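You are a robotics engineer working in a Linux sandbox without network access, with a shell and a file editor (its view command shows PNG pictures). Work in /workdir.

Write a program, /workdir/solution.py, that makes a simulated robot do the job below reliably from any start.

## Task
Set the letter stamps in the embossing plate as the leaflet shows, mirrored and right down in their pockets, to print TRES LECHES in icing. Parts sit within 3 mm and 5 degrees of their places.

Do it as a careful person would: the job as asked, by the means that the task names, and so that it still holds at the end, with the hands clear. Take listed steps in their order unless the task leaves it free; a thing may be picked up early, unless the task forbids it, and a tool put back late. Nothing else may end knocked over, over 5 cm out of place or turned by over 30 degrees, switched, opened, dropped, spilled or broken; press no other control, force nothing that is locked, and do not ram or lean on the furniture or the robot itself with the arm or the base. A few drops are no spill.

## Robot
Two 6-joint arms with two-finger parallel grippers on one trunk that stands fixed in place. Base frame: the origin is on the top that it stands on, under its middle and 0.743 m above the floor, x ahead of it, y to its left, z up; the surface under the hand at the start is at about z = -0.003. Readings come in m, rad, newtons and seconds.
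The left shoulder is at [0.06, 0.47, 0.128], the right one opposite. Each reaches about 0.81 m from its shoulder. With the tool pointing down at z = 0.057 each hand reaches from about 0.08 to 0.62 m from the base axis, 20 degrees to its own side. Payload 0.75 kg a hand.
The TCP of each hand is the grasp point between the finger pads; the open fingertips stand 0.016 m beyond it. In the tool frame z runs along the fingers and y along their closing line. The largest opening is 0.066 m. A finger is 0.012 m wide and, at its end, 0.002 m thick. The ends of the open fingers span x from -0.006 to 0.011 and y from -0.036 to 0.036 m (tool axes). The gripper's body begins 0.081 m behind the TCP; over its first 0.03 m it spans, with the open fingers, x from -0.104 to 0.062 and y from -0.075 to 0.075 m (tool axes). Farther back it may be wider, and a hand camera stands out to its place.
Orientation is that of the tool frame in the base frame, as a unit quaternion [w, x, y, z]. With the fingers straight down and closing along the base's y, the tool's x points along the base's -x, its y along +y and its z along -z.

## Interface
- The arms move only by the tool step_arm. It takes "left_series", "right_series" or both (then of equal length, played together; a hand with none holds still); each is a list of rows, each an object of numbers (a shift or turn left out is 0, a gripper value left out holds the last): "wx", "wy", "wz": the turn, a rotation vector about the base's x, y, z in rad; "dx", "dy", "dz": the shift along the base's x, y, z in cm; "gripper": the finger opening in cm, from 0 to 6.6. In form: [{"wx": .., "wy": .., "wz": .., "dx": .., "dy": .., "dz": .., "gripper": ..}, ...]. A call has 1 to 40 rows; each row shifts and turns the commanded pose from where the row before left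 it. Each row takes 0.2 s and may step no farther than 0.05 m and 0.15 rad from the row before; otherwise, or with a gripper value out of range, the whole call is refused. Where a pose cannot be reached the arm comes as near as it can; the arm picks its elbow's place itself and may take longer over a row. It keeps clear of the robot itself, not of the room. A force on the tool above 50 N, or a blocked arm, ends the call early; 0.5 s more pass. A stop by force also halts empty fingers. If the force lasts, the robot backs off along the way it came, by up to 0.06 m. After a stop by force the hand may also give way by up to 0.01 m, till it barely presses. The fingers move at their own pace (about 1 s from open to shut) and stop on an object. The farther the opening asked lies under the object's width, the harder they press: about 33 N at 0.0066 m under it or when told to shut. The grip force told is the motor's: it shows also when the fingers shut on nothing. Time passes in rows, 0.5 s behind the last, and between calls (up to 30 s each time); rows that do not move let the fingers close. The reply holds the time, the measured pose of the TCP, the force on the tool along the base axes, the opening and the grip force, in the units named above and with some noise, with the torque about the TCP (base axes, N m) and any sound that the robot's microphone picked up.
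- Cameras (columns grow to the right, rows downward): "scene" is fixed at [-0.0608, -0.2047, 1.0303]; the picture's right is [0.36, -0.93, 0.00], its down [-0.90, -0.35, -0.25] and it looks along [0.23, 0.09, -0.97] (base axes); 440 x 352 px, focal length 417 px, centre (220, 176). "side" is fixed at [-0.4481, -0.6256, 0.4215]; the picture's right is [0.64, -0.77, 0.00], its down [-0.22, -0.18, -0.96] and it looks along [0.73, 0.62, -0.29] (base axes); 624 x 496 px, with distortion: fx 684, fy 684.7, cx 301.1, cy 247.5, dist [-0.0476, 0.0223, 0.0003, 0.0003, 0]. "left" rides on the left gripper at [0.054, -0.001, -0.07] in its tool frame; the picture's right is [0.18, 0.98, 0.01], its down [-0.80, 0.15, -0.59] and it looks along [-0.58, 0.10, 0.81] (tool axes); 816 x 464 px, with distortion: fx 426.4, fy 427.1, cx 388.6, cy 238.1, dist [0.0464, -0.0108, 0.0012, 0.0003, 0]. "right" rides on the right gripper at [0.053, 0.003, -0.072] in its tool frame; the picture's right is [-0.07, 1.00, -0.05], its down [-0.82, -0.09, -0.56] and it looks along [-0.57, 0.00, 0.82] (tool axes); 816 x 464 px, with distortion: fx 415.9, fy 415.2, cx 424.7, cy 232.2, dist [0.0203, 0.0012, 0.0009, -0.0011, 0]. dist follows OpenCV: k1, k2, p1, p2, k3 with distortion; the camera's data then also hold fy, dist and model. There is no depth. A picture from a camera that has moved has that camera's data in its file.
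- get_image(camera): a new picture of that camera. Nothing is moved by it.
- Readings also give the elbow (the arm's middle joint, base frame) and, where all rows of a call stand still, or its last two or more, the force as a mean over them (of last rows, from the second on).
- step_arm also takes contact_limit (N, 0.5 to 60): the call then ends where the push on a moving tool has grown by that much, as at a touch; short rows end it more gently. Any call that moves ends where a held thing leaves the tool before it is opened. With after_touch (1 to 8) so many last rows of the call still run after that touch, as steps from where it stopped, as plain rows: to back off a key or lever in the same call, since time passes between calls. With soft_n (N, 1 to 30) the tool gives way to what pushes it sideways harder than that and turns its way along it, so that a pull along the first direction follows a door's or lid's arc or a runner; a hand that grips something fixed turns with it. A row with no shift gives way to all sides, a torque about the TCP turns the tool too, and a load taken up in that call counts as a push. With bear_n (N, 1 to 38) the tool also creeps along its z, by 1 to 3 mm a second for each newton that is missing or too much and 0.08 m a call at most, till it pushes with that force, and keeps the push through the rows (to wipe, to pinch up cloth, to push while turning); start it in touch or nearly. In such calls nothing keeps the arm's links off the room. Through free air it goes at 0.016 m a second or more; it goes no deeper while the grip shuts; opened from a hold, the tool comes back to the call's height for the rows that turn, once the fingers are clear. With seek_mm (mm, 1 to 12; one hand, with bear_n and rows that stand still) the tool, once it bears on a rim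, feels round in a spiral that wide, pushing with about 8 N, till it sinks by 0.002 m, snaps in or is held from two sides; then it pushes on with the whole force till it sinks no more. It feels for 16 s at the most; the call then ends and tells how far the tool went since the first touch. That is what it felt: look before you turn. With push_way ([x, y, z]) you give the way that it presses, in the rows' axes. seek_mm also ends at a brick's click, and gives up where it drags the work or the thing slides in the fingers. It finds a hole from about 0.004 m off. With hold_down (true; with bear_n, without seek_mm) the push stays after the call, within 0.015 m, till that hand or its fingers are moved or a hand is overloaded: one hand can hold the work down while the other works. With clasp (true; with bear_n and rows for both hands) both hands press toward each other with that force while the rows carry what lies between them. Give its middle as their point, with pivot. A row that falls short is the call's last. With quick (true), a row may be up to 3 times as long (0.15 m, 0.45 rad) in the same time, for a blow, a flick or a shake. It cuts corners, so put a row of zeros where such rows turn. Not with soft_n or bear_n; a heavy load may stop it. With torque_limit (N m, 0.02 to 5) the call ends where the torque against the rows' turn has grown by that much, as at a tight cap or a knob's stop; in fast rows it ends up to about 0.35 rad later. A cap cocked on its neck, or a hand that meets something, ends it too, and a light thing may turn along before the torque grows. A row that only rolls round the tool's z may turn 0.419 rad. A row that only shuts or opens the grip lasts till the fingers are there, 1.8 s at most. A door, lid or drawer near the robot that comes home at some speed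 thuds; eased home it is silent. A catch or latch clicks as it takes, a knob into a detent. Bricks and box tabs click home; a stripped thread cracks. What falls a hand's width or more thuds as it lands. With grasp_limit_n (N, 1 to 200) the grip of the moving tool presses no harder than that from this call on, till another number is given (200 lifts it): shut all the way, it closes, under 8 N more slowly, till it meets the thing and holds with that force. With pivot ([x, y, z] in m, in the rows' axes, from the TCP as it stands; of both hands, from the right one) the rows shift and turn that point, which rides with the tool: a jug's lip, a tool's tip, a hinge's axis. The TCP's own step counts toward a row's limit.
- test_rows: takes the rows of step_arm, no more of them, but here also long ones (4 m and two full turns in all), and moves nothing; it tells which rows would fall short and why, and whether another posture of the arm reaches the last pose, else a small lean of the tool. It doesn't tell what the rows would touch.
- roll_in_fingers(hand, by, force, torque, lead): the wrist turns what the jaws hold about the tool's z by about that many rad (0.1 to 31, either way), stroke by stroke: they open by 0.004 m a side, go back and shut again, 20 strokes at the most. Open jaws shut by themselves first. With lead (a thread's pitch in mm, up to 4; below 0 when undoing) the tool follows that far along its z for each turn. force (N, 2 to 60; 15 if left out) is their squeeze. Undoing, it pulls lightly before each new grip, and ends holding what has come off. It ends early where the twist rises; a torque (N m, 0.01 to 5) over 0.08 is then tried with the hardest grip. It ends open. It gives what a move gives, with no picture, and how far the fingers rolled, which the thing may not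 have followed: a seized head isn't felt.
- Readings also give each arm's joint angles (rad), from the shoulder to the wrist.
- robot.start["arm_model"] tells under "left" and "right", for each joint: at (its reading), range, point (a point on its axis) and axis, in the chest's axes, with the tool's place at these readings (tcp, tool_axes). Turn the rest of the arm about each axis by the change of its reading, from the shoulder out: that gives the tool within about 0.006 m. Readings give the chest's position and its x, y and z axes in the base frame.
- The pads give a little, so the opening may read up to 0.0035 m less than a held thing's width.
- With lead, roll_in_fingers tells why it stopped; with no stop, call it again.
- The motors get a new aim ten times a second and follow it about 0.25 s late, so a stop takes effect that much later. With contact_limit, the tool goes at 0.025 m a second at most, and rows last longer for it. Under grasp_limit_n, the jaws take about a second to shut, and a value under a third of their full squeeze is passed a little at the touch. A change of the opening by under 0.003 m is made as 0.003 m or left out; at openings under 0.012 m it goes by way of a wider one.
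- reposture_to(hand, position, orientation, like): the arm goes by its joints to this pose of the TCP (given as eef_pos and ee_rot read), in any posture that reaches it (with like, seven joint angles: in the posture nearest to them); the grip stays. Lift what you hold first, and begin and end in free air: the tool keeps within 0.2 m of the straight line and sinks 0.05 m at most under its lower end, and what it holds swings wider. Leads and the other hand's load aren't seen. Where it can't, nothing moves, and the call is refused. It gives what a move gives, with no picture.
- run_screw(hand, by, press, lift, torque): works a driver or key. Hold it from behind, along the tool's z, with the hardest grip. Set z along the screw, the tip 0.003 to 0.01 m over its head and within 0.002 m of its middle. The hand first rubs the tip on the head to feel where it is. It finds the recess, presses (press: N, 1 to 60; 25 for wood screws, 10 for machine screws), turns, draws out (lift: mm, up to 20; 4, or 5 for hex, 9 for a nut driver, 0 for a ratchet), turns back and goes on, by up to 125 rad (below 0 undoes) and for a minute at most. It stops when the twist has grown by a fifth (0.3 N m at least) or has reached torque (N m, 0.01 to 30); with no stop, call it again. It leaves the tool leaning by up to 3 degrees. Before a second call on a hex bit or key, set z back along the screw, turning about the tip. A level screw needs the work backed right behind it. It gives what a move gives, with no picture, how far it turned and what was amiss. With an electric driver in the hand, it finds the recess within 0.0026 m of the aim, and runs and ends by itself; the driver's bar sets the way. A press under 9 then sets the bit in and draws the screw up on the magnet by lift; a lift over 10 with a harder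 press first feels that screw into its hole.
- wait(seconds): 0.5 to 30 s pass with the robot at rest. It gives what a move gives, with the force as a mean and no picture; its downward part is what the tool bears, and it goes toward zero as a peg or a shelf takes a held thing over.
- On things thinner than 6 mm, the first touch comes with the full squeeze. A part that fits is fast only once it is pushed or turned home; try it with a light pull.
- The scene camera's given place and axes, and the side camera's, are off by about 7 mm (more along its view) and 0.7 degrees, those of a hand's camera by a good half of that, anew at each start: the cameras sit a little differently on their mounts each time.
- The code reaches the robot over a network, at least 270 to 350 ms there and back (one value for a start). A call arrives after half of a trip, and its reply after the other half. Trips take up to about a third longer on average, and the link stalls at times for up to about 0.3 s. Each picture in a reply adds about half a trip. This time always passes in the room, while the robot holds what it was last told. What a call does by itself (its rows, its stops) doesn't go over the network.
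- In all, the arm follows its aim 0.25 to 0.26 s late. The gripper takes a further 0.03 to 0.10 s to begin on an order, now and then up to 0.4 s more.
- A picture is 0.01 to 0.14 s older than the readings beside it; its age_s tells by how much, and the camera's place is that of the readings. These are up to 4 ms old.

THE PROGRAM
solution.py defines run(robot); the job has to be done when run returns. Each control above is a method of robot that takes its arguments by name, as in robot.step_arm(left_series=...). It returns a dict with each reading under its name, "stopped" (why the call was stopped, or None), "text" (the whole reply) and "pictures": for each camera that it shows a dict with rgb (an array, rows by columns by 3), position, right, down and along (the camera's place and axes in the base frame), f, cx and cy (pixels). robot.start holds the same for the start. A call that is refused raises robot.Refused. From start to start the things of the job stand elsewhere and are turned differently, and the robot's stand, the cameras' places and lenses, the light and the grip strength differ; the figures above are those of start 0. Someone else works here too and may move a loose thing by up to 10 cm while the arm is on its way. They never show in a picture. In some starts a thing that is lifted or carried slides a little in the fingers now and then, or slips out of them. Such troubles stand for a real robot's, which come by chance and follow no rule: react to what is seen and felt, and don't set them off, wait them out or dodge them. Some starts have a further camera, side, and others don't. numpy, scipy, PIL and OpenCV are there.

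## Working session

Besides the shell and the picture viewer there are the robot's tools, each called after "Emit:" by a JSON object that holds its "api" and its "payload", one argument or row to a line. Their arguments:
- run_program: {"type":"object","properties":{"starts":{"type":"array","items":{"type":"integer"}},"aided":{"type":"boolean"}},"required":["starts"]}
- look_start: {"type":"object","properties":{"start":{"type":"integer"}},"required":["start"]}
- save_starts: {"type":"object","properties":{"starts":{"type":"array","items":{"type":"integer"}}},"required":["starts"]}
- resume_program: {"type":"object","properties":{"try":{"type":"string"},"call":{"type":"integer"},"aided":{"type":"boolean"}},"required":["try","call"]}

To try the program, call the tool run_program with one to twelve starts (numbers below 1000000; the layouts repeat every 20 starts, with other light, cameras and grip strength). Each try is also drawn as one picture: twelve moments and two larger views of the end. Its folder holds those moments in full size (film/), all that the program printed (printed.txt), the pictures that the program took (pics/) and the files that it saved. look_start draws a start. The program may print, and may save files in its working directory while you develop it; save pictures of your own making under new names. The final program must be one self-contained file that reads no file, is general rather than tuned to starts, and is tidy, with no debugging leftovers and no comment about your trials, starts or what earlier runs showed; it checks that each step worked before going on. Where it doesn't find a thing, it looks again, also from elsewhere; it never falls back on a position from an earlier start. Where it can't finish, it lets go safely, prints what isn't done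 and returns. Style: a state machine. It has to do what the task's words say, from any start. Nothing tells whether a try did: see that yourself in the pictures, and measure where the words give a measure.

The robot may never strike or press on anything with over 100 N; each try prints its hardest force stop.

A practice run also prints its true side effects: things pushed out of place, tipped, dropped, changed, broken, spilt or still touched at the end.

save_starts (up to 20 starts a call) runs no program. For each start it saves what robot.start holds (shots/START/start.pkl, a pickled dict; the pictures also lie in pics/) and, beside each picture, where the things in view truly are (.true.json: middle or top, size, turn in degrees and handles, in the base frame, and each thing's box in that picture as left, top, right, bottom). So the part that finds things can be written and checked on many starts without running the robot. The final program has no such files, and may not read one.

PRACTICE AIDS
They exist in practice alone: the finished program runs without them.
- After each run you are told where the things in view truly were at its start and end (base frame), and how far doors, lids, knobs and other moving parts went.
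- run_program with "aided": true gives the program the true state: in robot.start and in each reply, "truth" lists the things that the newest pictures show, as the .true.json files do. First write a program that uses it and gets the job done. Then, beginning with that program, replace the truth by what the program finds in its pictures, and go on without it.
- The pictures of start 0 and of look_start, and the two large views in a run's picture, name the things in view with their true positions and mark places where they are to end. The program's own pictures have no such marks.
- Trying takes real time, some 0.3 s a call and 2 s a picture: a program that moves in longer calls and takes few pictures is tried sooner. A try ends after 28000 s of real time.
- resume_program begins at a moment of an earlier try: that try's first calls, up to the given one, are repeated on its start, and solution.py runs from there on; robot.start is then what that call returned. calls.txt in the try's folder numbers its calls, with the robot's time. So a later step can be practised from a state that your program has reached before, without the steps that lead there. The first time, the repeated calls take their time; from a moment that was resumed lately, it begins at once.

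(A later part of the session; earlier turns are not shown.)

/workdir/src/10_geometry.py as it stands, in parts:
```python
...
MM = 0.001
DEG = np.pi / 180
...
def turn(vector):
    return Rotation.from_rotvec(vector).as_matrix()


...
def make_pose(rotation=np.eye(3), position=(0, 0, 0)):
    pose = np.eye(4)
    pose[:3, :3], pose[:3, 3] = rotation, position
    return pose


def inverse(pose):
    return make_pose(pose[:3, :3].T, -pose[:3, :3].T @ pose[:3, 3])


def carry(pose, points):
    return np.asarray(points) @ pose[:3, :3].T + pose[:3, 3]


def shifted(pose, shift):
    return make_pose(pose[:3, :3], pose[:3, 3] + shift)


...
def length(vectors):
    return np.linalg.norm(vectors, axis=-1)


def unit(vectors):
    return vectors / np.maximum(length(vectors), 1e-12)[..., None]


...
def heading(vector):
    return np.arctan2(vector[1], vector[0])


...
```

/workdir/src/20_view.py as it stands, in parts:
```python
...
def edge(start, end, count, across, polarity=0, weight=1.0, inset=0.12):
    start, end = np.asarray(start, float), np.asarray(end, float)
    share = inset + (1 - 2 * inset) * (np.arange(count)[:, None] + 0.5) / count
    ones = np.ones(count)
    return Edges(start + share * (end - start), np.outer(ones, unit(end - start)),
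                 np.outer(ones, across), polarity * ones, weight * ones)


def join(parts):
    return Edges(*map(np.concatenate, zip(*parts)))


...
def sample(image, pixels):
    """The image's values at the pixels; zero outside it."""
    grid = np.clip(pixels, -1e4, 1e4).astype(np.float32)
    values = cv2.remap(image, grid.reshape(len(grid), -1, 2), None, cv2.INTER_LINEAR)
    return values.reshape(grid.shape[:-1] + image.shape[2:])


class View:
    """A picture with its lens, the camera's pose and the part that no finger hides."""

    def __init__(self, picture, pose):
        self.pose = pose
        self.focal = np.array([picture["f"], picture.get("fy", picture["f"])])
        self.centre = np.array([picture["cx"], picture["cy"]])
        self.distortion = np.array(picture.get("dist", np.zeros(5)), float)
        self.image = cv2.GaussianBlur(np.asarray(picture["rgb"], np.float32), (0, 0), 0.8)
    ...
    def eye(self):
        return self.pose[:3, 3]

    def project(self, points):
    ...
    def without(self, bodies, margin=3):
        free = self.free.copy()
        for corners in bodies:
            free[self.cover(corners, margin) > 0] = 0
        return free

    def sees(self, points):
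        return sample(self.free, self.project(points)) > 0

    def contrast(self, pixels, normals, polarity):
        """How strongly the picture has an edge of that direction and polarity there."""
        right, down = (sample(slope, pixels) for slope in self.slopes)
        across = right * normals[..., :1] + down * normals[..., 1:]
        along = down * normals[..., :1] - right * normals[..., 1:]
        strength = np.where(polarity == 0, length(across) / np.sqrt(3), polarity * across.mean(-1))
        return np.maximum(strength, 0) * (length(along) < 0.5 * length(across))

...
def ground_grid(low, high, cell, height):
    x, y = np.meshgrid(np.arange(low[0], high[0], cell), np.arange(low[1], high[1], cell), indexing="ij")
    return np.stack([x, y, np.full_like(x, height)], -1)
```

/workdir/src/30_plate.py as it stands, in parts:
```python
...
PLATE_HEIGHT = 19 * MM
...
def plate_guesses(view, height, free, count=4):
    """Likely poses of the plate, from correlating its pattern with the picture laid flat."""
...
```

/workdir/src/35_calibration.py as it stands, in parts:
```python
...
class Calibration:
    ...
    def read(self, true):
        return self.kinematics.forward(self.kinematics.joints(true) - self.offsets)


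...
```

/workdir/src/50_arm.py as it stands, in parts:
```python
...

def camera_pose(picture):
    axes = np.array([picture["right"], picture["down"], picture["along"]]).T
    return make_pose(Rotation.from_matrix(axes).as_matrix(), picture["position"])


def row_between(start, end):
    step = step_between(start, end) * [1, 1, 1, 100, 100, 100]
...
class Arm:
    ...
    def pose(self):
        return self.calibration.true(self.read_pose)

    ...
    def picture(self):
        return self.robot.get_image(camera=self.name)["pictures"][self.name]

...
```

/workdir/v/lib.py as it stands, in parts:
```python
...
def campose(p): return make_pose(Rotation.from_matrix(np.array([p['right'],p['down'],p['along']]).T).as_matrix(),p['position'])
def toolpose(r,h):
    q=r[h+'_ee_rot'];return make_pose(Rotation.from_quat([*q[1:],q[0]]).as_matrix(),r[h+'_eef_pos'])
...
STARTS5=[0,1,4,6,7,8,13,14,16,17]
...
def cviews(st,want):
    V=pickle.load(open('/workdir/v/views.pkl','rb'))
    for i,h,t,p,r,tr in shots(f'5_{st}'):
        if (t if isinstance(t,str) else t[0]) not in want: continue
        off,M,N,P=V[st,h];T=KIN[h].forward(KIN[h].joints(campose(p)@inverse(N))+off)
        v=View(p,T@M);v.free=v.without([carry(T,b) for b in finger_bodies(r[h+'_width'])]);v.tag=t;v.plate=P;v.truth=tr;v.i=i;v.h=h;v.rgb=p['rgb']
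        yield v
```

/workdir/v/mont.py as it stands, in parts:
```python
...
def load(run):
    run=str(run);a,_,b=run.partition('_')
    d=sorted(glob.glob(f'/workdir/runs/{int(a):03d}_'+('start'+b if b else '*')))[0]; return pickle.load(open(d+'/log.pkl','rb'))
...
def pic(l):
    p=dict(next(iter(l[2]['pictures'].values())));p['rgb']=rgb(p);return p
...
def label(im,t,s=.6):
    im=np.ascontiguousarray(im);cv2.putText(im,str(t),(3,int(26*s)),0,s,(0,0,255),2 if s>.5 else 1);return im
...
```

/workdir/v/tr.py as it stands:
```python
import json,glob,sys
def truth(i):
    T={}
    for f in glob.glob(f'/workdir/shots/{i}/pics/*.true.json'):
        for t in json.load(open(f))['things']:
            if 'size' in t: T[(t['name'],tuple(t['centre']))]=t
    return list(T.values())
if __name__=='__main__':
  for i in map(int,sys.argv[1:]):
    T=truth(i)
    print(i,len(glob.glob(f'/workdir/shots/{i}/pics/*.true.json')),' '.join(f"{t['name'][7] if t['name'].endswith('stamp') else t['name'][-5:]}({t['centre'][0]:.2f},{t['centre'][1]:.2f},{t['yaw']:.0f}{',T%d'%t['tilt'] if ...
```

View /workdir/v/m.png

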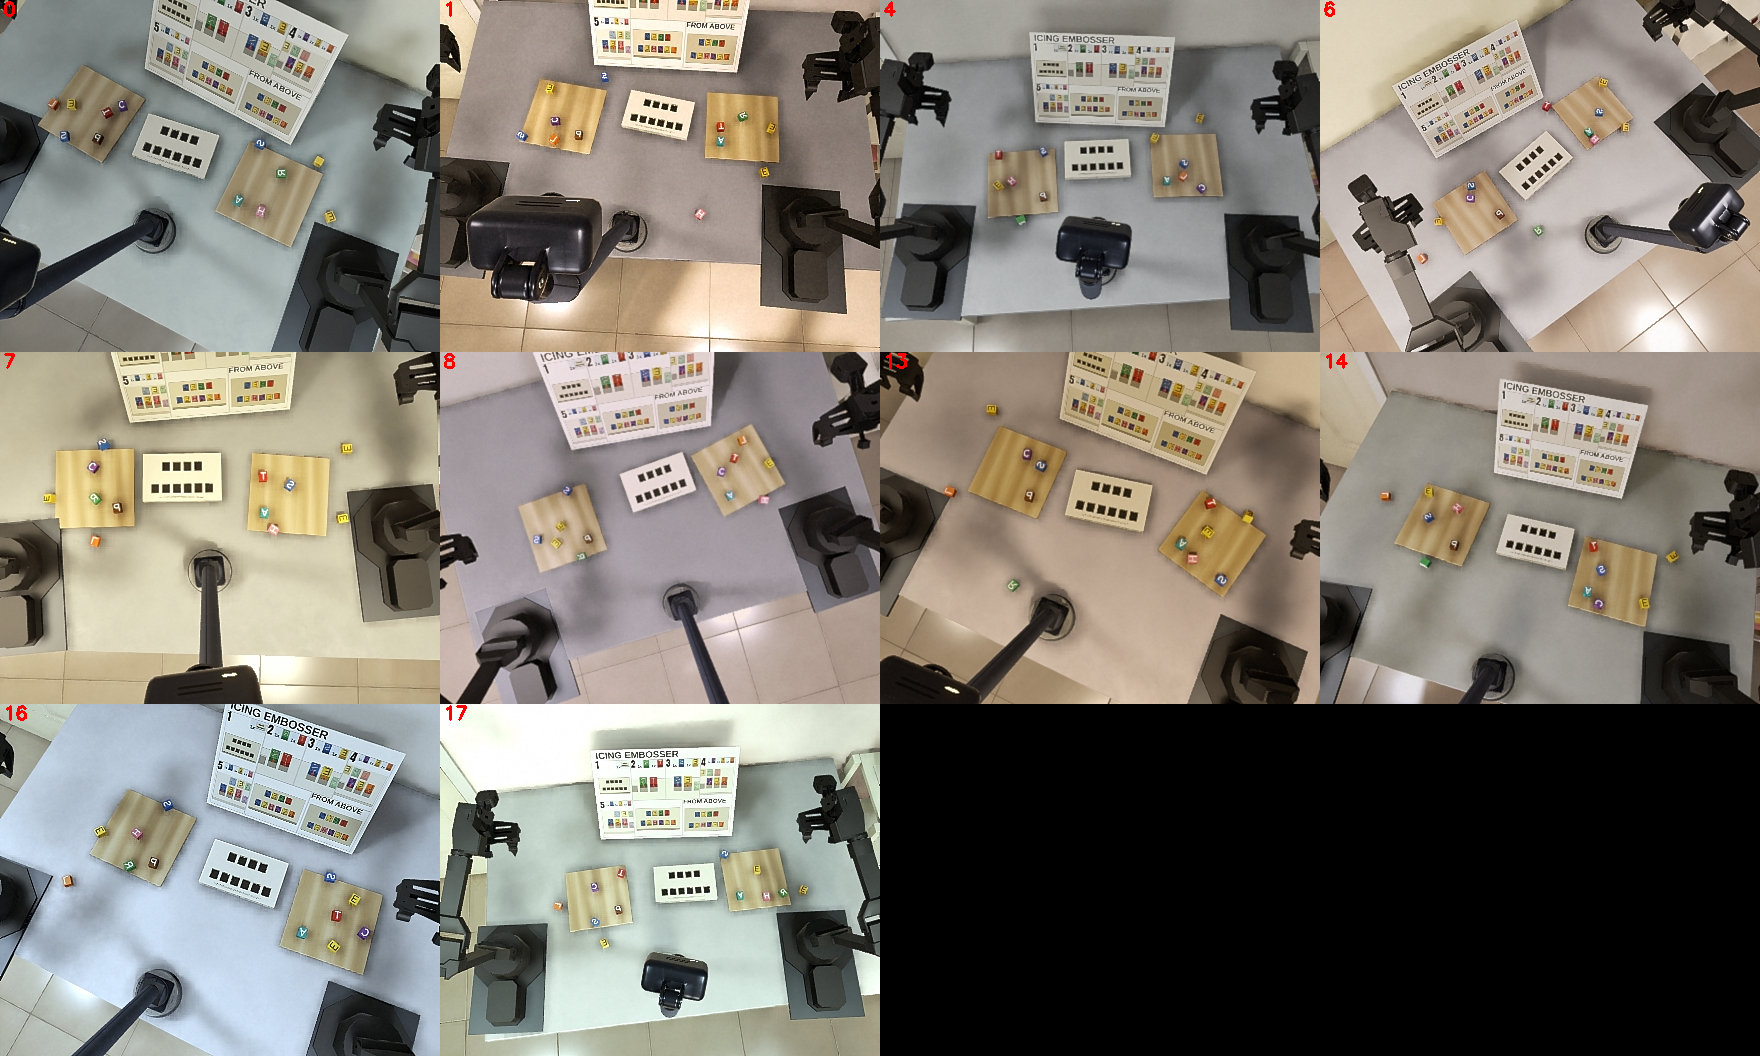

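```bash
cd /workdir && cat > src/45_survey.py <<'E'
# ------------------------------------------------------ surveying the table

HUES = {"T": 5, "P": 21, "L": 32, "E": 53, "R": 128, "A": 182, "S": 215, "C": 274, "H": 337}
HUE_BANDS = ((5, 12), (27, 13), (55, 15), (128, 35), (180, 16), (215, 18), (274, 25), (338, 22))
WORK_AREA = (-0.1, -0.62), (0.66, 0.62)
LEAFLET_SLOPE = 62 * DEG
LEAFLET_SHEET = 0.33

Patch = namedtuple("Patch", "letter centre merit")
Leaflet = namedtuple("Leaflet", "face half_width")


def hue_gap(a, b):
    return np.abs((a - b + 180) % 360 - 180)


def look_alikes(letter):
    return [other for other in HUES if hue_gap(HUES[letter], HUES[other]) < 30]


def plate_white(views, plate):
    """The colour in which a camera shows the bare strip amid the plate."""
    points = carry(plate, np.outer(np.linspace(-90, 90, 19) * MM, X))
    return np.median(np.vstack([sample(view.image, view.project(points))[view.sees(points)] for view in views]), 0)


def letter_by_colour(hue, dim):
    letters = "TP" if dim and hue < 45 else set(HUES) - {"P"}
    return min(letters, key=lambda letter: hue_gap(hue, HUES[letter]))


def surroundings(image):
    return cv2.medianBlur(np.clip(image * 170, 0, 255).astype(np.uint8), 41) / 170


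def colour_patches(view, white, height, free):
    """The stamp-sized patches of colour in a picture, placed at the given height, the clearest first."""
    cell = 1.5 * MM
    grid = ground_grid(*WORK_AREA, cell, height)
    pixels = view.project(grid)
    near = (sample(free, pixels) > 0) & (length(view.eye - grid) < min(0.58, 1.8 * (view.eye[2] - height)))
    hue, saturation, value = cv2.split(cv2.cvtColor(sample(view.image, pixels) / white, cv2.COLOR_RGB2HSV))
    warm = near & (hue_gap(hue, 40) < 45) & (saturation > 0.12) & (value > 0.25)
    wood = np.maximum(np.median(saturation[warm]) if warm.sum() > 2500 else 0.24, surroundings(saturation))
    vivid = near & np.where(warm, saturation > 1.25 * wood + 0.08, (saturation * value > 0.12) & (value > 0.35))
    light = surroundings(value)
    found = []
    for middle, width in HUE_BANDS:
        mask = vivid & (hue_gap(hue, middle) < width)
        inner, outer = (cv2.GaussianBlur(mask.astype(np.float32), (0, 0), size * MM / cell) for size in (7, 17))
        merit = inner - outer
        for peak in zip(*np.nonzero((merit > 0.25) & (merit == cv2.dilate(merit, np.ones((19, 19)))))):
            inside = mask & (length(grid - grid[peak]) < 12 * MM)
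            tint = (middle + np.median((hue[inside] - middle + 180) % 360 - 180)) % 360
            dim = np.percentile(value[inside], 70) < 0.85 * light[peak]
            found.append(Patch(letter_by_colour(tint, dim), grid[peak], merit[peak]))
    patches = []
    for patch in sorted(found, key=lambda entry: -entry.merit):
        if all(length(patch.centre - other.centre) > 16 * MM for other in patches):
            patches.append(patch)
    return patches


def scene_view(picture, plate):
    """The fixed camera's view, shifted so that it agrees with the hand cameras on the plate's place."""
    view = View(picture, camera_pose(picture))
    guess = min(plate_guesses(view, plate[2, 3], view.free), key=lambda pose: length(pose[:3, 3] - plate[:3, 3]))
    if length(guess[:3, 3] - plate[:3, 3]) < 60 * MM:
        view.pose = shifted(view.pose, plate[:3, 3] - guess[:3, 3])
    return view


def busy_map(view):
    """From 0 where the picture is plain to 1 where it has an edge."""
    return np.clip(length(np.dstack(view.slopes)) / 5 - 1, 0, 1)


def find_leaflet(view, plate):
    """The leaflet behind the plate, or None: a long edge with print above it and bare table before it.

    Its face's frame has the origin amid its foot, x to the right and y up the sheet.
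    """
    cell, busy = 4 * MM, busy_map(view)
    sheet = ground_grid((-0.45, -0.04), (0.45, 0.15), cell, 0)
    rise = sheet[0, :, 1]
    best, leaflet = 30, None
    for distance, yaw in product(np.arange(0.06, 0.3, 0.003), np.arange(-120, -59, 1.0) * DEG):
        face = make_pose(turn(yaw * Z) @ turn(LEAFLET_SLOPE * X), plate[:3, 3] + distance * X - PLATE_HEIGHT * Z)
        foot, above = (view.project(carry(face, sheet[:, 0] * X + up * Y)) for up in (0, MM))
        normals = unit(np.gradient(foot, axis=0)[:, ::-1] * [-1, 1])
        normals *= np.sign(((above - foot) * normals).sum())
        edged = np.clip(view.contrast(foot, normals, 1) / 4, 0, 1)
        if edged.sum() < 55:
            continue
        detail = sample(busy, view.project(carry(face, sheet)))
        printed = np.clip(detail[:, rise > 0].mean(1) / 0.2, 0, 1)
        total = np.r_[0, np.cumsum(edged * printed - 0.5 * detail[:, rise < -0.012].mean(1) - 0.3)]
        runs = np.triu(total - total[:, None])
        if runs.max() > best:
            first, last = np.unravel_index(runs.argmax(), runs.shape)
            middle = sheet[0, 0, 0] + (first + last - 1) * cell / 2
            best, leaflet = runs.max(), Leaflet(face @ make_pose(position=middle * X), (last - first) * cell / 2)
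            DBG['b']=best
    return leaflet
DBG={}

def leaflet_body(leaflet, view):
    """The part of the leaflet that lies before a camera, as a list of no or one convex body."""
    half = leaflet.half_width + 10 * MM
    points = carry(leaflet.face, ground_grid((-half, 0), (half + MM, LEAFLET_SHEET), half / 20, 0).reshape(-1, 3))
    points = points[carry(inverse(view.pose), points)[:, 2] > 20 * MM]
    return [points] if len(points) else []


def level_spots(view, plate):
    """Points of the table, or under a board, with no edge near them."""
    cell = 2.5 * MM
    grid = ground_grid((0.02, -0.45), (0.5, 0.45), cell, plate[2, 3] - PLATE_HEIGHT)
    pixels = view.project(grid)
    bright = sample(view.image, pixels).max(-1) > 0.45 * plate_white([view], plate).max()
    plain = bright & (cv2.blur(sample(busy_map(view), pixels), (3, 3)) < 0.15)
    room = cv2.distanceTransform(plain.astype(np.uint8), cv2.DIST_L2, 5) * cell
    return grid[::6, ::6][room[::6, ::6] > 27 * MM]


E
python3 - <<'E'
s=open('/workdir/src/50_arm.py').read()
cp='''def camera_pose(picture):
    axes = np.array([picture["right"], picture["down"], picture["along"]]).T
    return make_pose(Rotation.from_matrix(axes).as_matrix(), picture["position"])


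'''
open('/workdir/src/50_arm.py','w').write(s.replace(cp,''))
s=open('/workdir/src/20_view.py').read()
open('/workdir/src/20_view.py','w').write(s.replace('class View:',cp+'class View:'))
E
cat > v/lf.py <<'E'
exec(open('/workdir/v/lib.py').read())
from tr import truth
ims=[];out={}
for st in STARTS5:
  vs=list(cviews(st,['survey']));T=truth(st);P=vs[0].plate;pl=[x for x in T if 'plate' in x['name']][0];sh=(P[:3,3]-pl['centre'])*[1,1,0]
  lf=[x for v in vs for x in v.truth+T if 'leaflet' in x['name']][0]
  p=pic(load(f'5_{st}')[3]);t0=time.time();v=scene_view(p,P);F,hw=find_leaflet(v,P);t1=time.time()-t0;out[st]=F,hw
  R=turn(lf['yaw']*DEG*Z);foot=np.array(lf['centre'])+sh-R[:,1]*lf['size'][1]/2
  print(st,'leaflet',(R.T@(F[:3,3]-foot)/MM).round()[:2],round(heading(F[:3,0])/DEG-lf['yaw'],1),round((hw-lf['size'][0]/2)/MM),round(t1,1),round(DBG['b']),((v.eye-p['position'])/MM).round())
  im=p['rgb'][:,:,::-1].copy();cv2.polylines(im,[v.project(carry(F,[(-hw,0,0),(hw,0,0),(hw,.3,0),(-hw,.3,0)])).astype(np.int32)],True,(0,0,255))
  for u in v.project(level_spots(v,P)): cv2.circle(im,tuple(u.astype(int)),1,(255,0,0))
  ims.append(label(im,st))
grid(ims,4);pickle.dump(out,open('v/lf.pkl','wb'))
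E
OMP_NUM_THREADS=1 python3 v/lf.py
```

```text
0 leaflet [-2. -3.] -0.0 -1 2.0 55 [-2.  5.  0.]
1 leaflet [-5. -0.] 0.0 3 2.0 59 [-3. -4.  0.]
4 leaflet [ 1. -0.] 1.0 1 2.0 47 [-0.  3.  0.]
6 leaflet [5. 2.] 1.0 1 2.0 46 [ 1. 12.  0.]
7 leaflet [0. 3.] 0.0 2 2.0 52 [-8. -3.  0.]
8 leaflet [ 2. -4.] 0.0 3 1.9 61 [-2. -5.  0.]
13 leaflet [-1. -1.] -0.0 3 2.0 59 [-8. -2.  0.]
14 leaflet [-1. -1.] -1.0 1 1.9 55 [11. -4.  0.]
16 leaflet [1. 1.] 0.0 1 2.0 46 [2. 3. 0.]
17 leaflet [2. 1.] 0.0 -2 2.0 42 [-3. 11.  0.]
```

View /workdir/v/m.png

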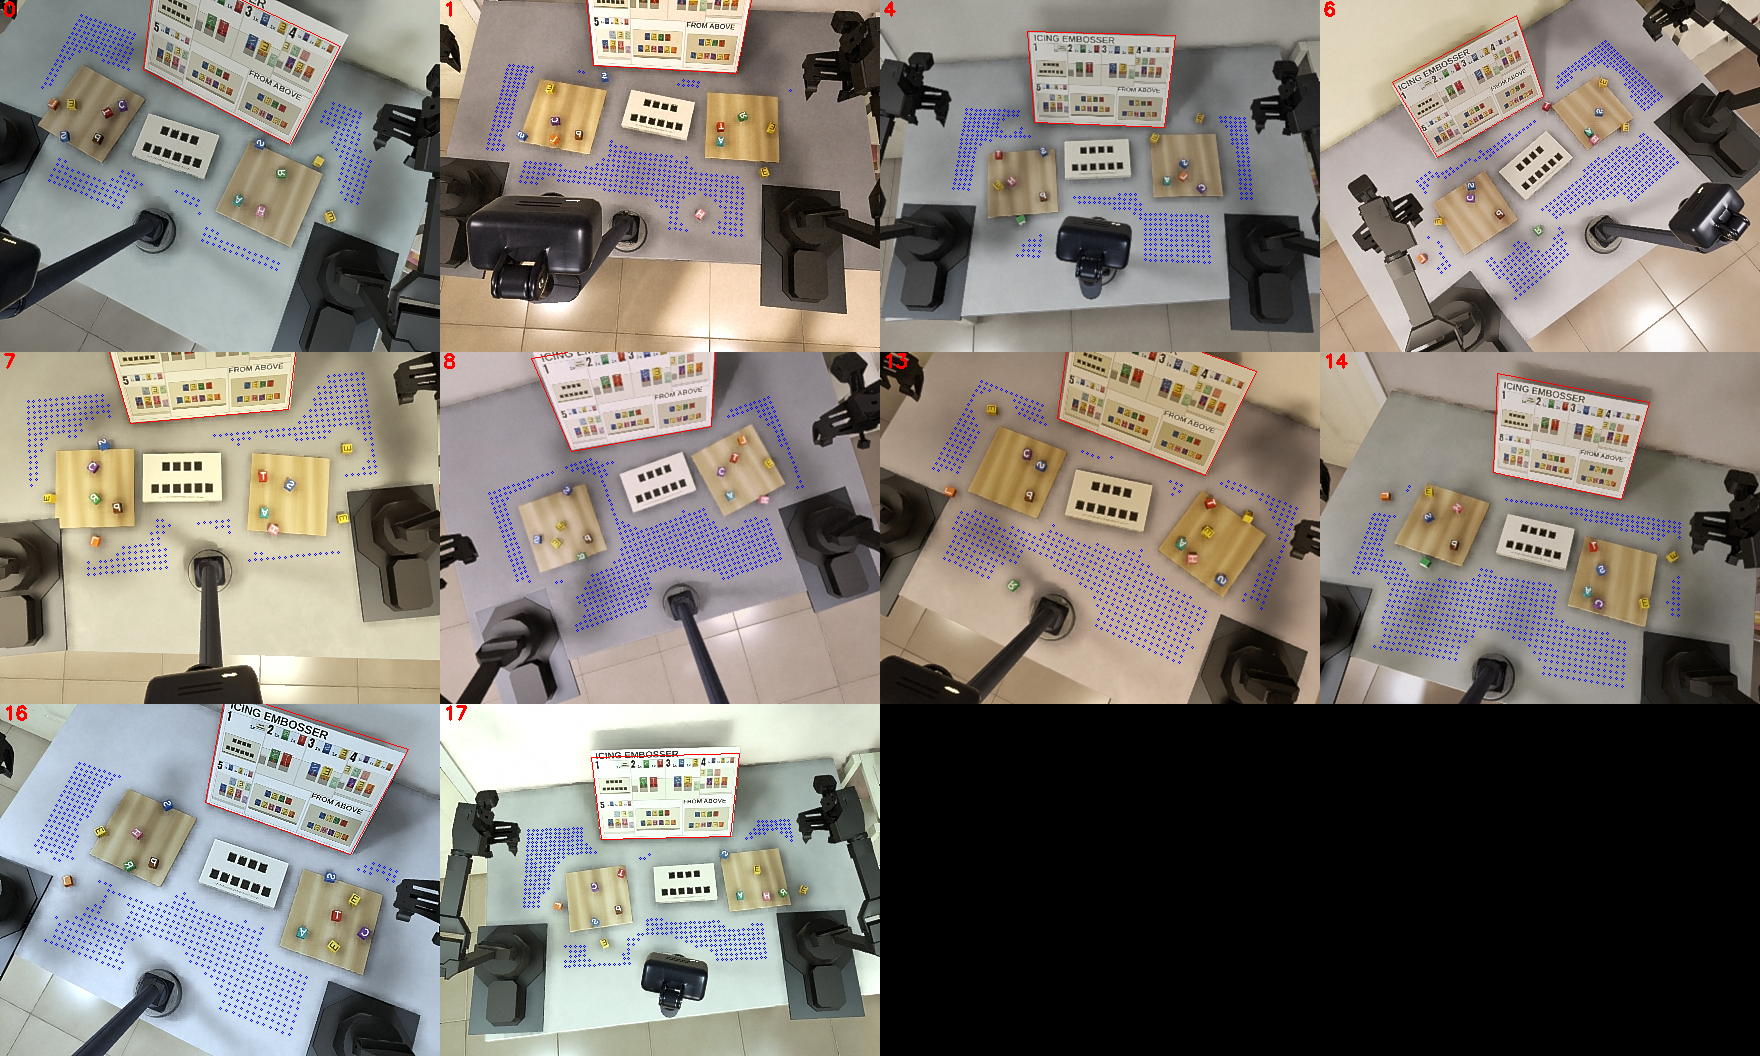

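```bash
cd /workdir && python3 - <<'E'
s=open('src/45_survey.py').read()
s=s.replace("            DBG['b']=best\n","").replace("DBG={}\n","\n").replace('best, leaflet = 30, None','best, leaflet = 22, None')
s=s[:s.index('def level_spots')]+'''def bare_table(view, white, grid, free):
    """Where on a grid the picture shows nothing but the plain grey top."""
    pixels = view.project(grid)
    colour = cv2.GaussianBlur(sample(view.image, pixels) / white, (0, 0), 0.7)
    slope = length(np.dstack(np.gradient(colour, axis=(0, 1)))) / np.maximum(colour.max(-1), 0.1)
    steep = length(view.eye - grid) < 1.6 * view.eye[2]
    grey = (colour.min(-1) > 0.85 * colour.max(-1)) & (colour.max(-1) > 0.35)
    return (sample(free, pixels) > 0) & steep & grey & (slope < 0.06)


def roomy_spots(bare, grid):
    """Points of the grid with bare table all round them."""
    room = cv2.distanceTransform(bare.astype(np.uint8), cv2.DIST_L2, 5) * length(grid[1, 0] - grid[0, 0])
    return grid[::6, ::6][room[::6, ::6] > 28 * MM]


'''
open('src/45_survey.py','w').write(s)
E
cat > v/sv.py <<'E'
exec(open('/workdir/v/lib.py').read())
from tr import truth
LF=pickle.load(open('v/lf.pkl','rb'));ims=[]
for st in map(int,sys.argv[2:]):
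  vs=list(cviews(st,['survey']));T=truth(st);P=vs[0].plate;pl=[x for x in T if 'plate' in x['name']][0];sh=(P[:3,3]-pl['centre'])*[1,1,0]
  lf=Leaflet(*LF[st]);found={};false={};g=ground_grid((0.02,-.45),(.5,.45),.0025,P[2,3]-.019);bare=False
  for h in('left','right'):
    hv=[v for v in vs if v.h==h];w=plate_white(hv,P)
    for v in hv:
        S=[t for t in v.truth+T if t['name'].endswith('stamp')];free=v.without(leaflet_body(lf,v));bare=bare|bare_table(v,w,g,free)
        for b in colour_patches(v,w,P[2,3]-.003,free):
            t=min(S,key=lambda t:length(t['centre']+sh-b.centre));d=length((t['centre']+sh-b.centre)[:2])
            if d>.025 or t['name'][7].upper()!=b.letter: false.setdefault((b.letter,t['name'][7] if d<.025 else str((b.centre[:2]/.04).round()*4)),[]).append(b.merit)
            else: found.setdefault((b.letter,*np.round(t['centre'][:2],2)),[]).append(b.merit)
  print(st,'found',len(found),' '.join(f'{k[0]}{len(x)}:{max(x):.2f}' for k,x in found.items()))
  print('  false',' '.join(f'{k[0]}{k[1]}{len(x)}:{max(x):.2f}' for k,x in false.items() if k[0]!='P'))
  im=cv2.cvtColor(bare.astype(np.uint8)*255,cv2.COLOR_GRAY2BGR)
  for p in roomy_spots(bare,g): cv2.circle(im,tuple(((p-g[0,0])[1::-1]/.0025).astype(int)),1,(255,0,0))
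  ims.append(label(im[::-1,::-1],st))
pickle.dump(ims,open(f'v/ims{sys.argv[1]}.pkl','wb'))
E
cat > v/g.py <<'E'
import sys;sys.path.insert(0,'/workdir/v')
from mont import *
grid(pickle.load(open('v/ims0.pkl','rb'))+pickle.load(open('v/ims1.pkl','rb')),int(sys.argv[1]))
E
export OMP_NUM_THREADS=1; (python3 v/sv.py 0 0 1 4 6 7 > v/o0 2>&1 & python3 v/sv.py 1 8 13 14 16 17 > v/o1 2>&1; wait); cat v/o0 v/o1 | cut -c1-400; python3 v/g.py 4
```

```text
0 found 12 E4:0.57 S4:0.57 L2:0.52 C5:0.57 T4:0.52 P3:0.34 H5:0.54 A5:0.53 S5:0.56 R4:0.47 E4:0.57 E4:0.56
  false S[12. 56.]1:0.41 S[16. 52.]1:0.40 S[16. 56.]1:0.38 S[16. 40.]1:0.42 S[-0. 36.]1:0.46 S[12. 36.]1:0.45 S[-0. -4.]1:0.40 S[ 16. -40.]1:0.45 S[ -4. -40.]1:0.40 S[ -0. -40.]1:0.40 S[ -0. -36.]1:0.39
1 found 12 S4:0.56 E4:0.56 C4:0.55 L4:0.54 P5:0.51 S2:0.55 T5:0.53 A5:0.45 E3:0.56 E3:0.57 R4:0.48 H3:0.44
  false Th1:0.48
4 found 12 E4:0.56 T4:0.51 S5:0.57 R5:0.54 H5:0.55 P4:0.49 E5:0.57 S4:0.57 L4:0.52 A5:0.52 C4:0.56 E3:0.57
  false S[-0. -4.]1:0.26
6 found 12 L4:0.48 E4:0.55 S5:0.57 C5:0.57 R5:0.53 P4:0.50 S5:0.57 H5:0.52 A6:0.46 E4:0.56 E4:0.54 T4:0.55
  false Le3:0.44 Tl1:0.47 Tp4:0.47 L[20. 20.]1:0.25 L[-8. 16.]1:0.33 L[-8. 24.]1:0.26 Ht1:0.53
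7 found 12 E3:0.56 L3:0.46 R4:0.47 S5:0.57 C3:0.54 P6:0.46 S5:0.57 A5:0.49 E4:0.56 E3:0.56 T4:0.53 H2:0.36
  false Er1:0.29 Th1:0.47
8 found 12 S3:0.57 E4:0.56 E4:0.56 S5:0.56 P5:0.45 R4:0.46 C4:0.56 A4:0.53 E3:0.56 L3:0.51 T4:0.48 H3:0.49
  false L[24. 20.]1:0.30 Th1:0.37
13 found 12 E2:0.57 L3:0.53 S5:0.57 C5:0.55 P7:0.49 R2:0.39 A5:0.48 T6:0.49 E5:0.57 E4:0.56 S4:0.56 H5:0.49
  false Th1:0.39
14 found 12 L3:0.53 R4:0.54 S3:0.55 H4:0.52 P3:0.48 E1:0.56 C5:0.55 S5:0.57 T5:0.54 A5:0.52 E4:0.57 E4:0.57
  false L[36. 32.]1:0.44 L[32. 32.]1:0.41 L[44. 32.]1:0.39 Le2:0.32
16 found 12 L4:0.56 E4:0.57 H5:0.56 R5:0.55 P5:0.53 S3:0.54 A4:0.56 E4:0.57 E4:0.56 C3:0.54 T4:0.50 S2:0.57
  false S[16. 40.]1:0.34 S[-0. -4.]1:0.41 S[-8.  0.]1:0.28
17 found 12 L4:0.50 S5:0.56 E4:0.55 C5:0.57 T6:0.55 P4:0.48 S5:0.57 A5:0.56 E4:0.57 E4:0.57 R4:0.49 H4:0.42
  false Lc1:0.29 Lt1:0.28 S[-4. -4.]1:0.40
```

View /workdir/v/m.png

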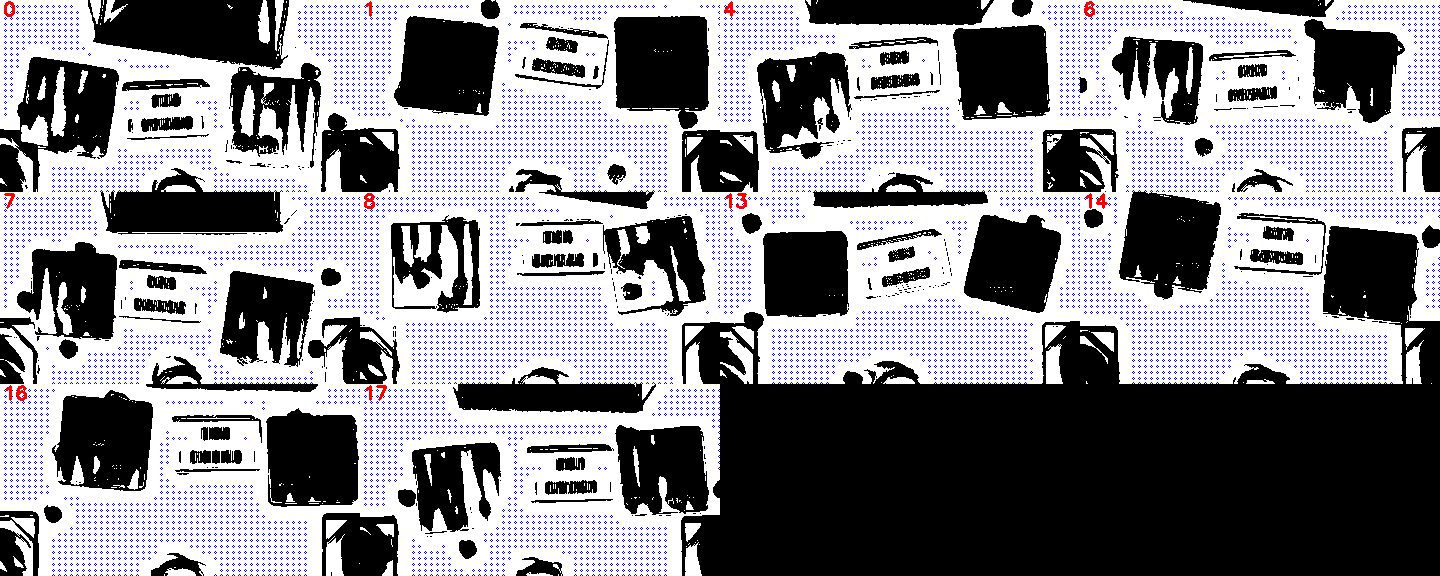

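```bash
cd /workdir
cat > v/a.py <<'E'
exec(open('/workdir/v/lib.py').read())
B=[((-35,-78,-130),(45,78,-81)),((-125,-35,-190),(62,35,-81)),((32,-24,-90),(80,24,-50))]
def box(im,v,T,lo,hi,z,col=(0,0,255)):
    c=np.array(list(product(*zip(lo,hi))))*MM;u=((v.project(carry(T,c))+.5)*z).astype(int)
    for i in range(8):
        for b in(1,2,4):
            if not i&b: cv2.line(im,tuple(u[i]),tuple(u[i|b]),col)
ims=[]
def do(p,r,hs,z=3):
    v=View(p,campose(p));im=cv2.resize((255*(np.asarray(p['rgb'])[:,:,::-1]/255)**.55).astype(np.uint8),None,fx=z,fy=z,interpolation=cv2.INTER_CUBIC)
    for h in('left','right'):
        for lo,hi in B: box(im,v,toolpose(r,h),lo,hi,z)
        s=1 if h=='left' else -1
        box(im,v,np.eye(4),(-140,470*s-102,0),(162,470*s+102,10),z,(0,255,0))
        for rad,zz in[(.1,.02),(.06,.02),(.06,.16)]: cv2.polylines(im,[((v.project([[.06+rad*np.cos(a),.47*s+rad*np.sin(a),zz] for a in np.arange(0,6.3,.2)])+.5)*z).astype(np.int32)],True,(0,255,0))
    for rad,zz in[(.05,0),(.05,.06),(.035,.06),(.035,.15),(.035,.3)]: cv2.polylines(im,[((v.project([[rad*np.cos(a),rad*np.sin(a),zz] for a in np.arange(0,6.3,.2)])+.5)*z).astype(np.int32)],True,(255,0,0))
    for h in hs:
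        c=toolpose(r,h)[:3,3]+.1*Z if isinstance(h,str) else np.array(h)
        ims.append(cv2.getRectSubPix(im,(440,440),tuple(v.project(c)*z)))
for st,hs in[(0,['right',(0,0,.1),(.1,-.45,.05)]),(2,['right']),(7,['right',(.06,-.47,.05)])]:
    r=pickle.load(open(f'shots/{st}/start.pkl','rb'))
    if 'side' in r['pictures']: do(r['pictures']['side'],r,hs,2)
for st,hs in[(6,['left']),(4,['right',(.06,-.47,.0)])]:
    L=load(f'5_{st}');do(pic(L[3]),L[2][2],hs)
grid(ims[:8],4)
E
OMP_NUM_THREADS=1 python3 v/a.py
```

```text
(no output)
```

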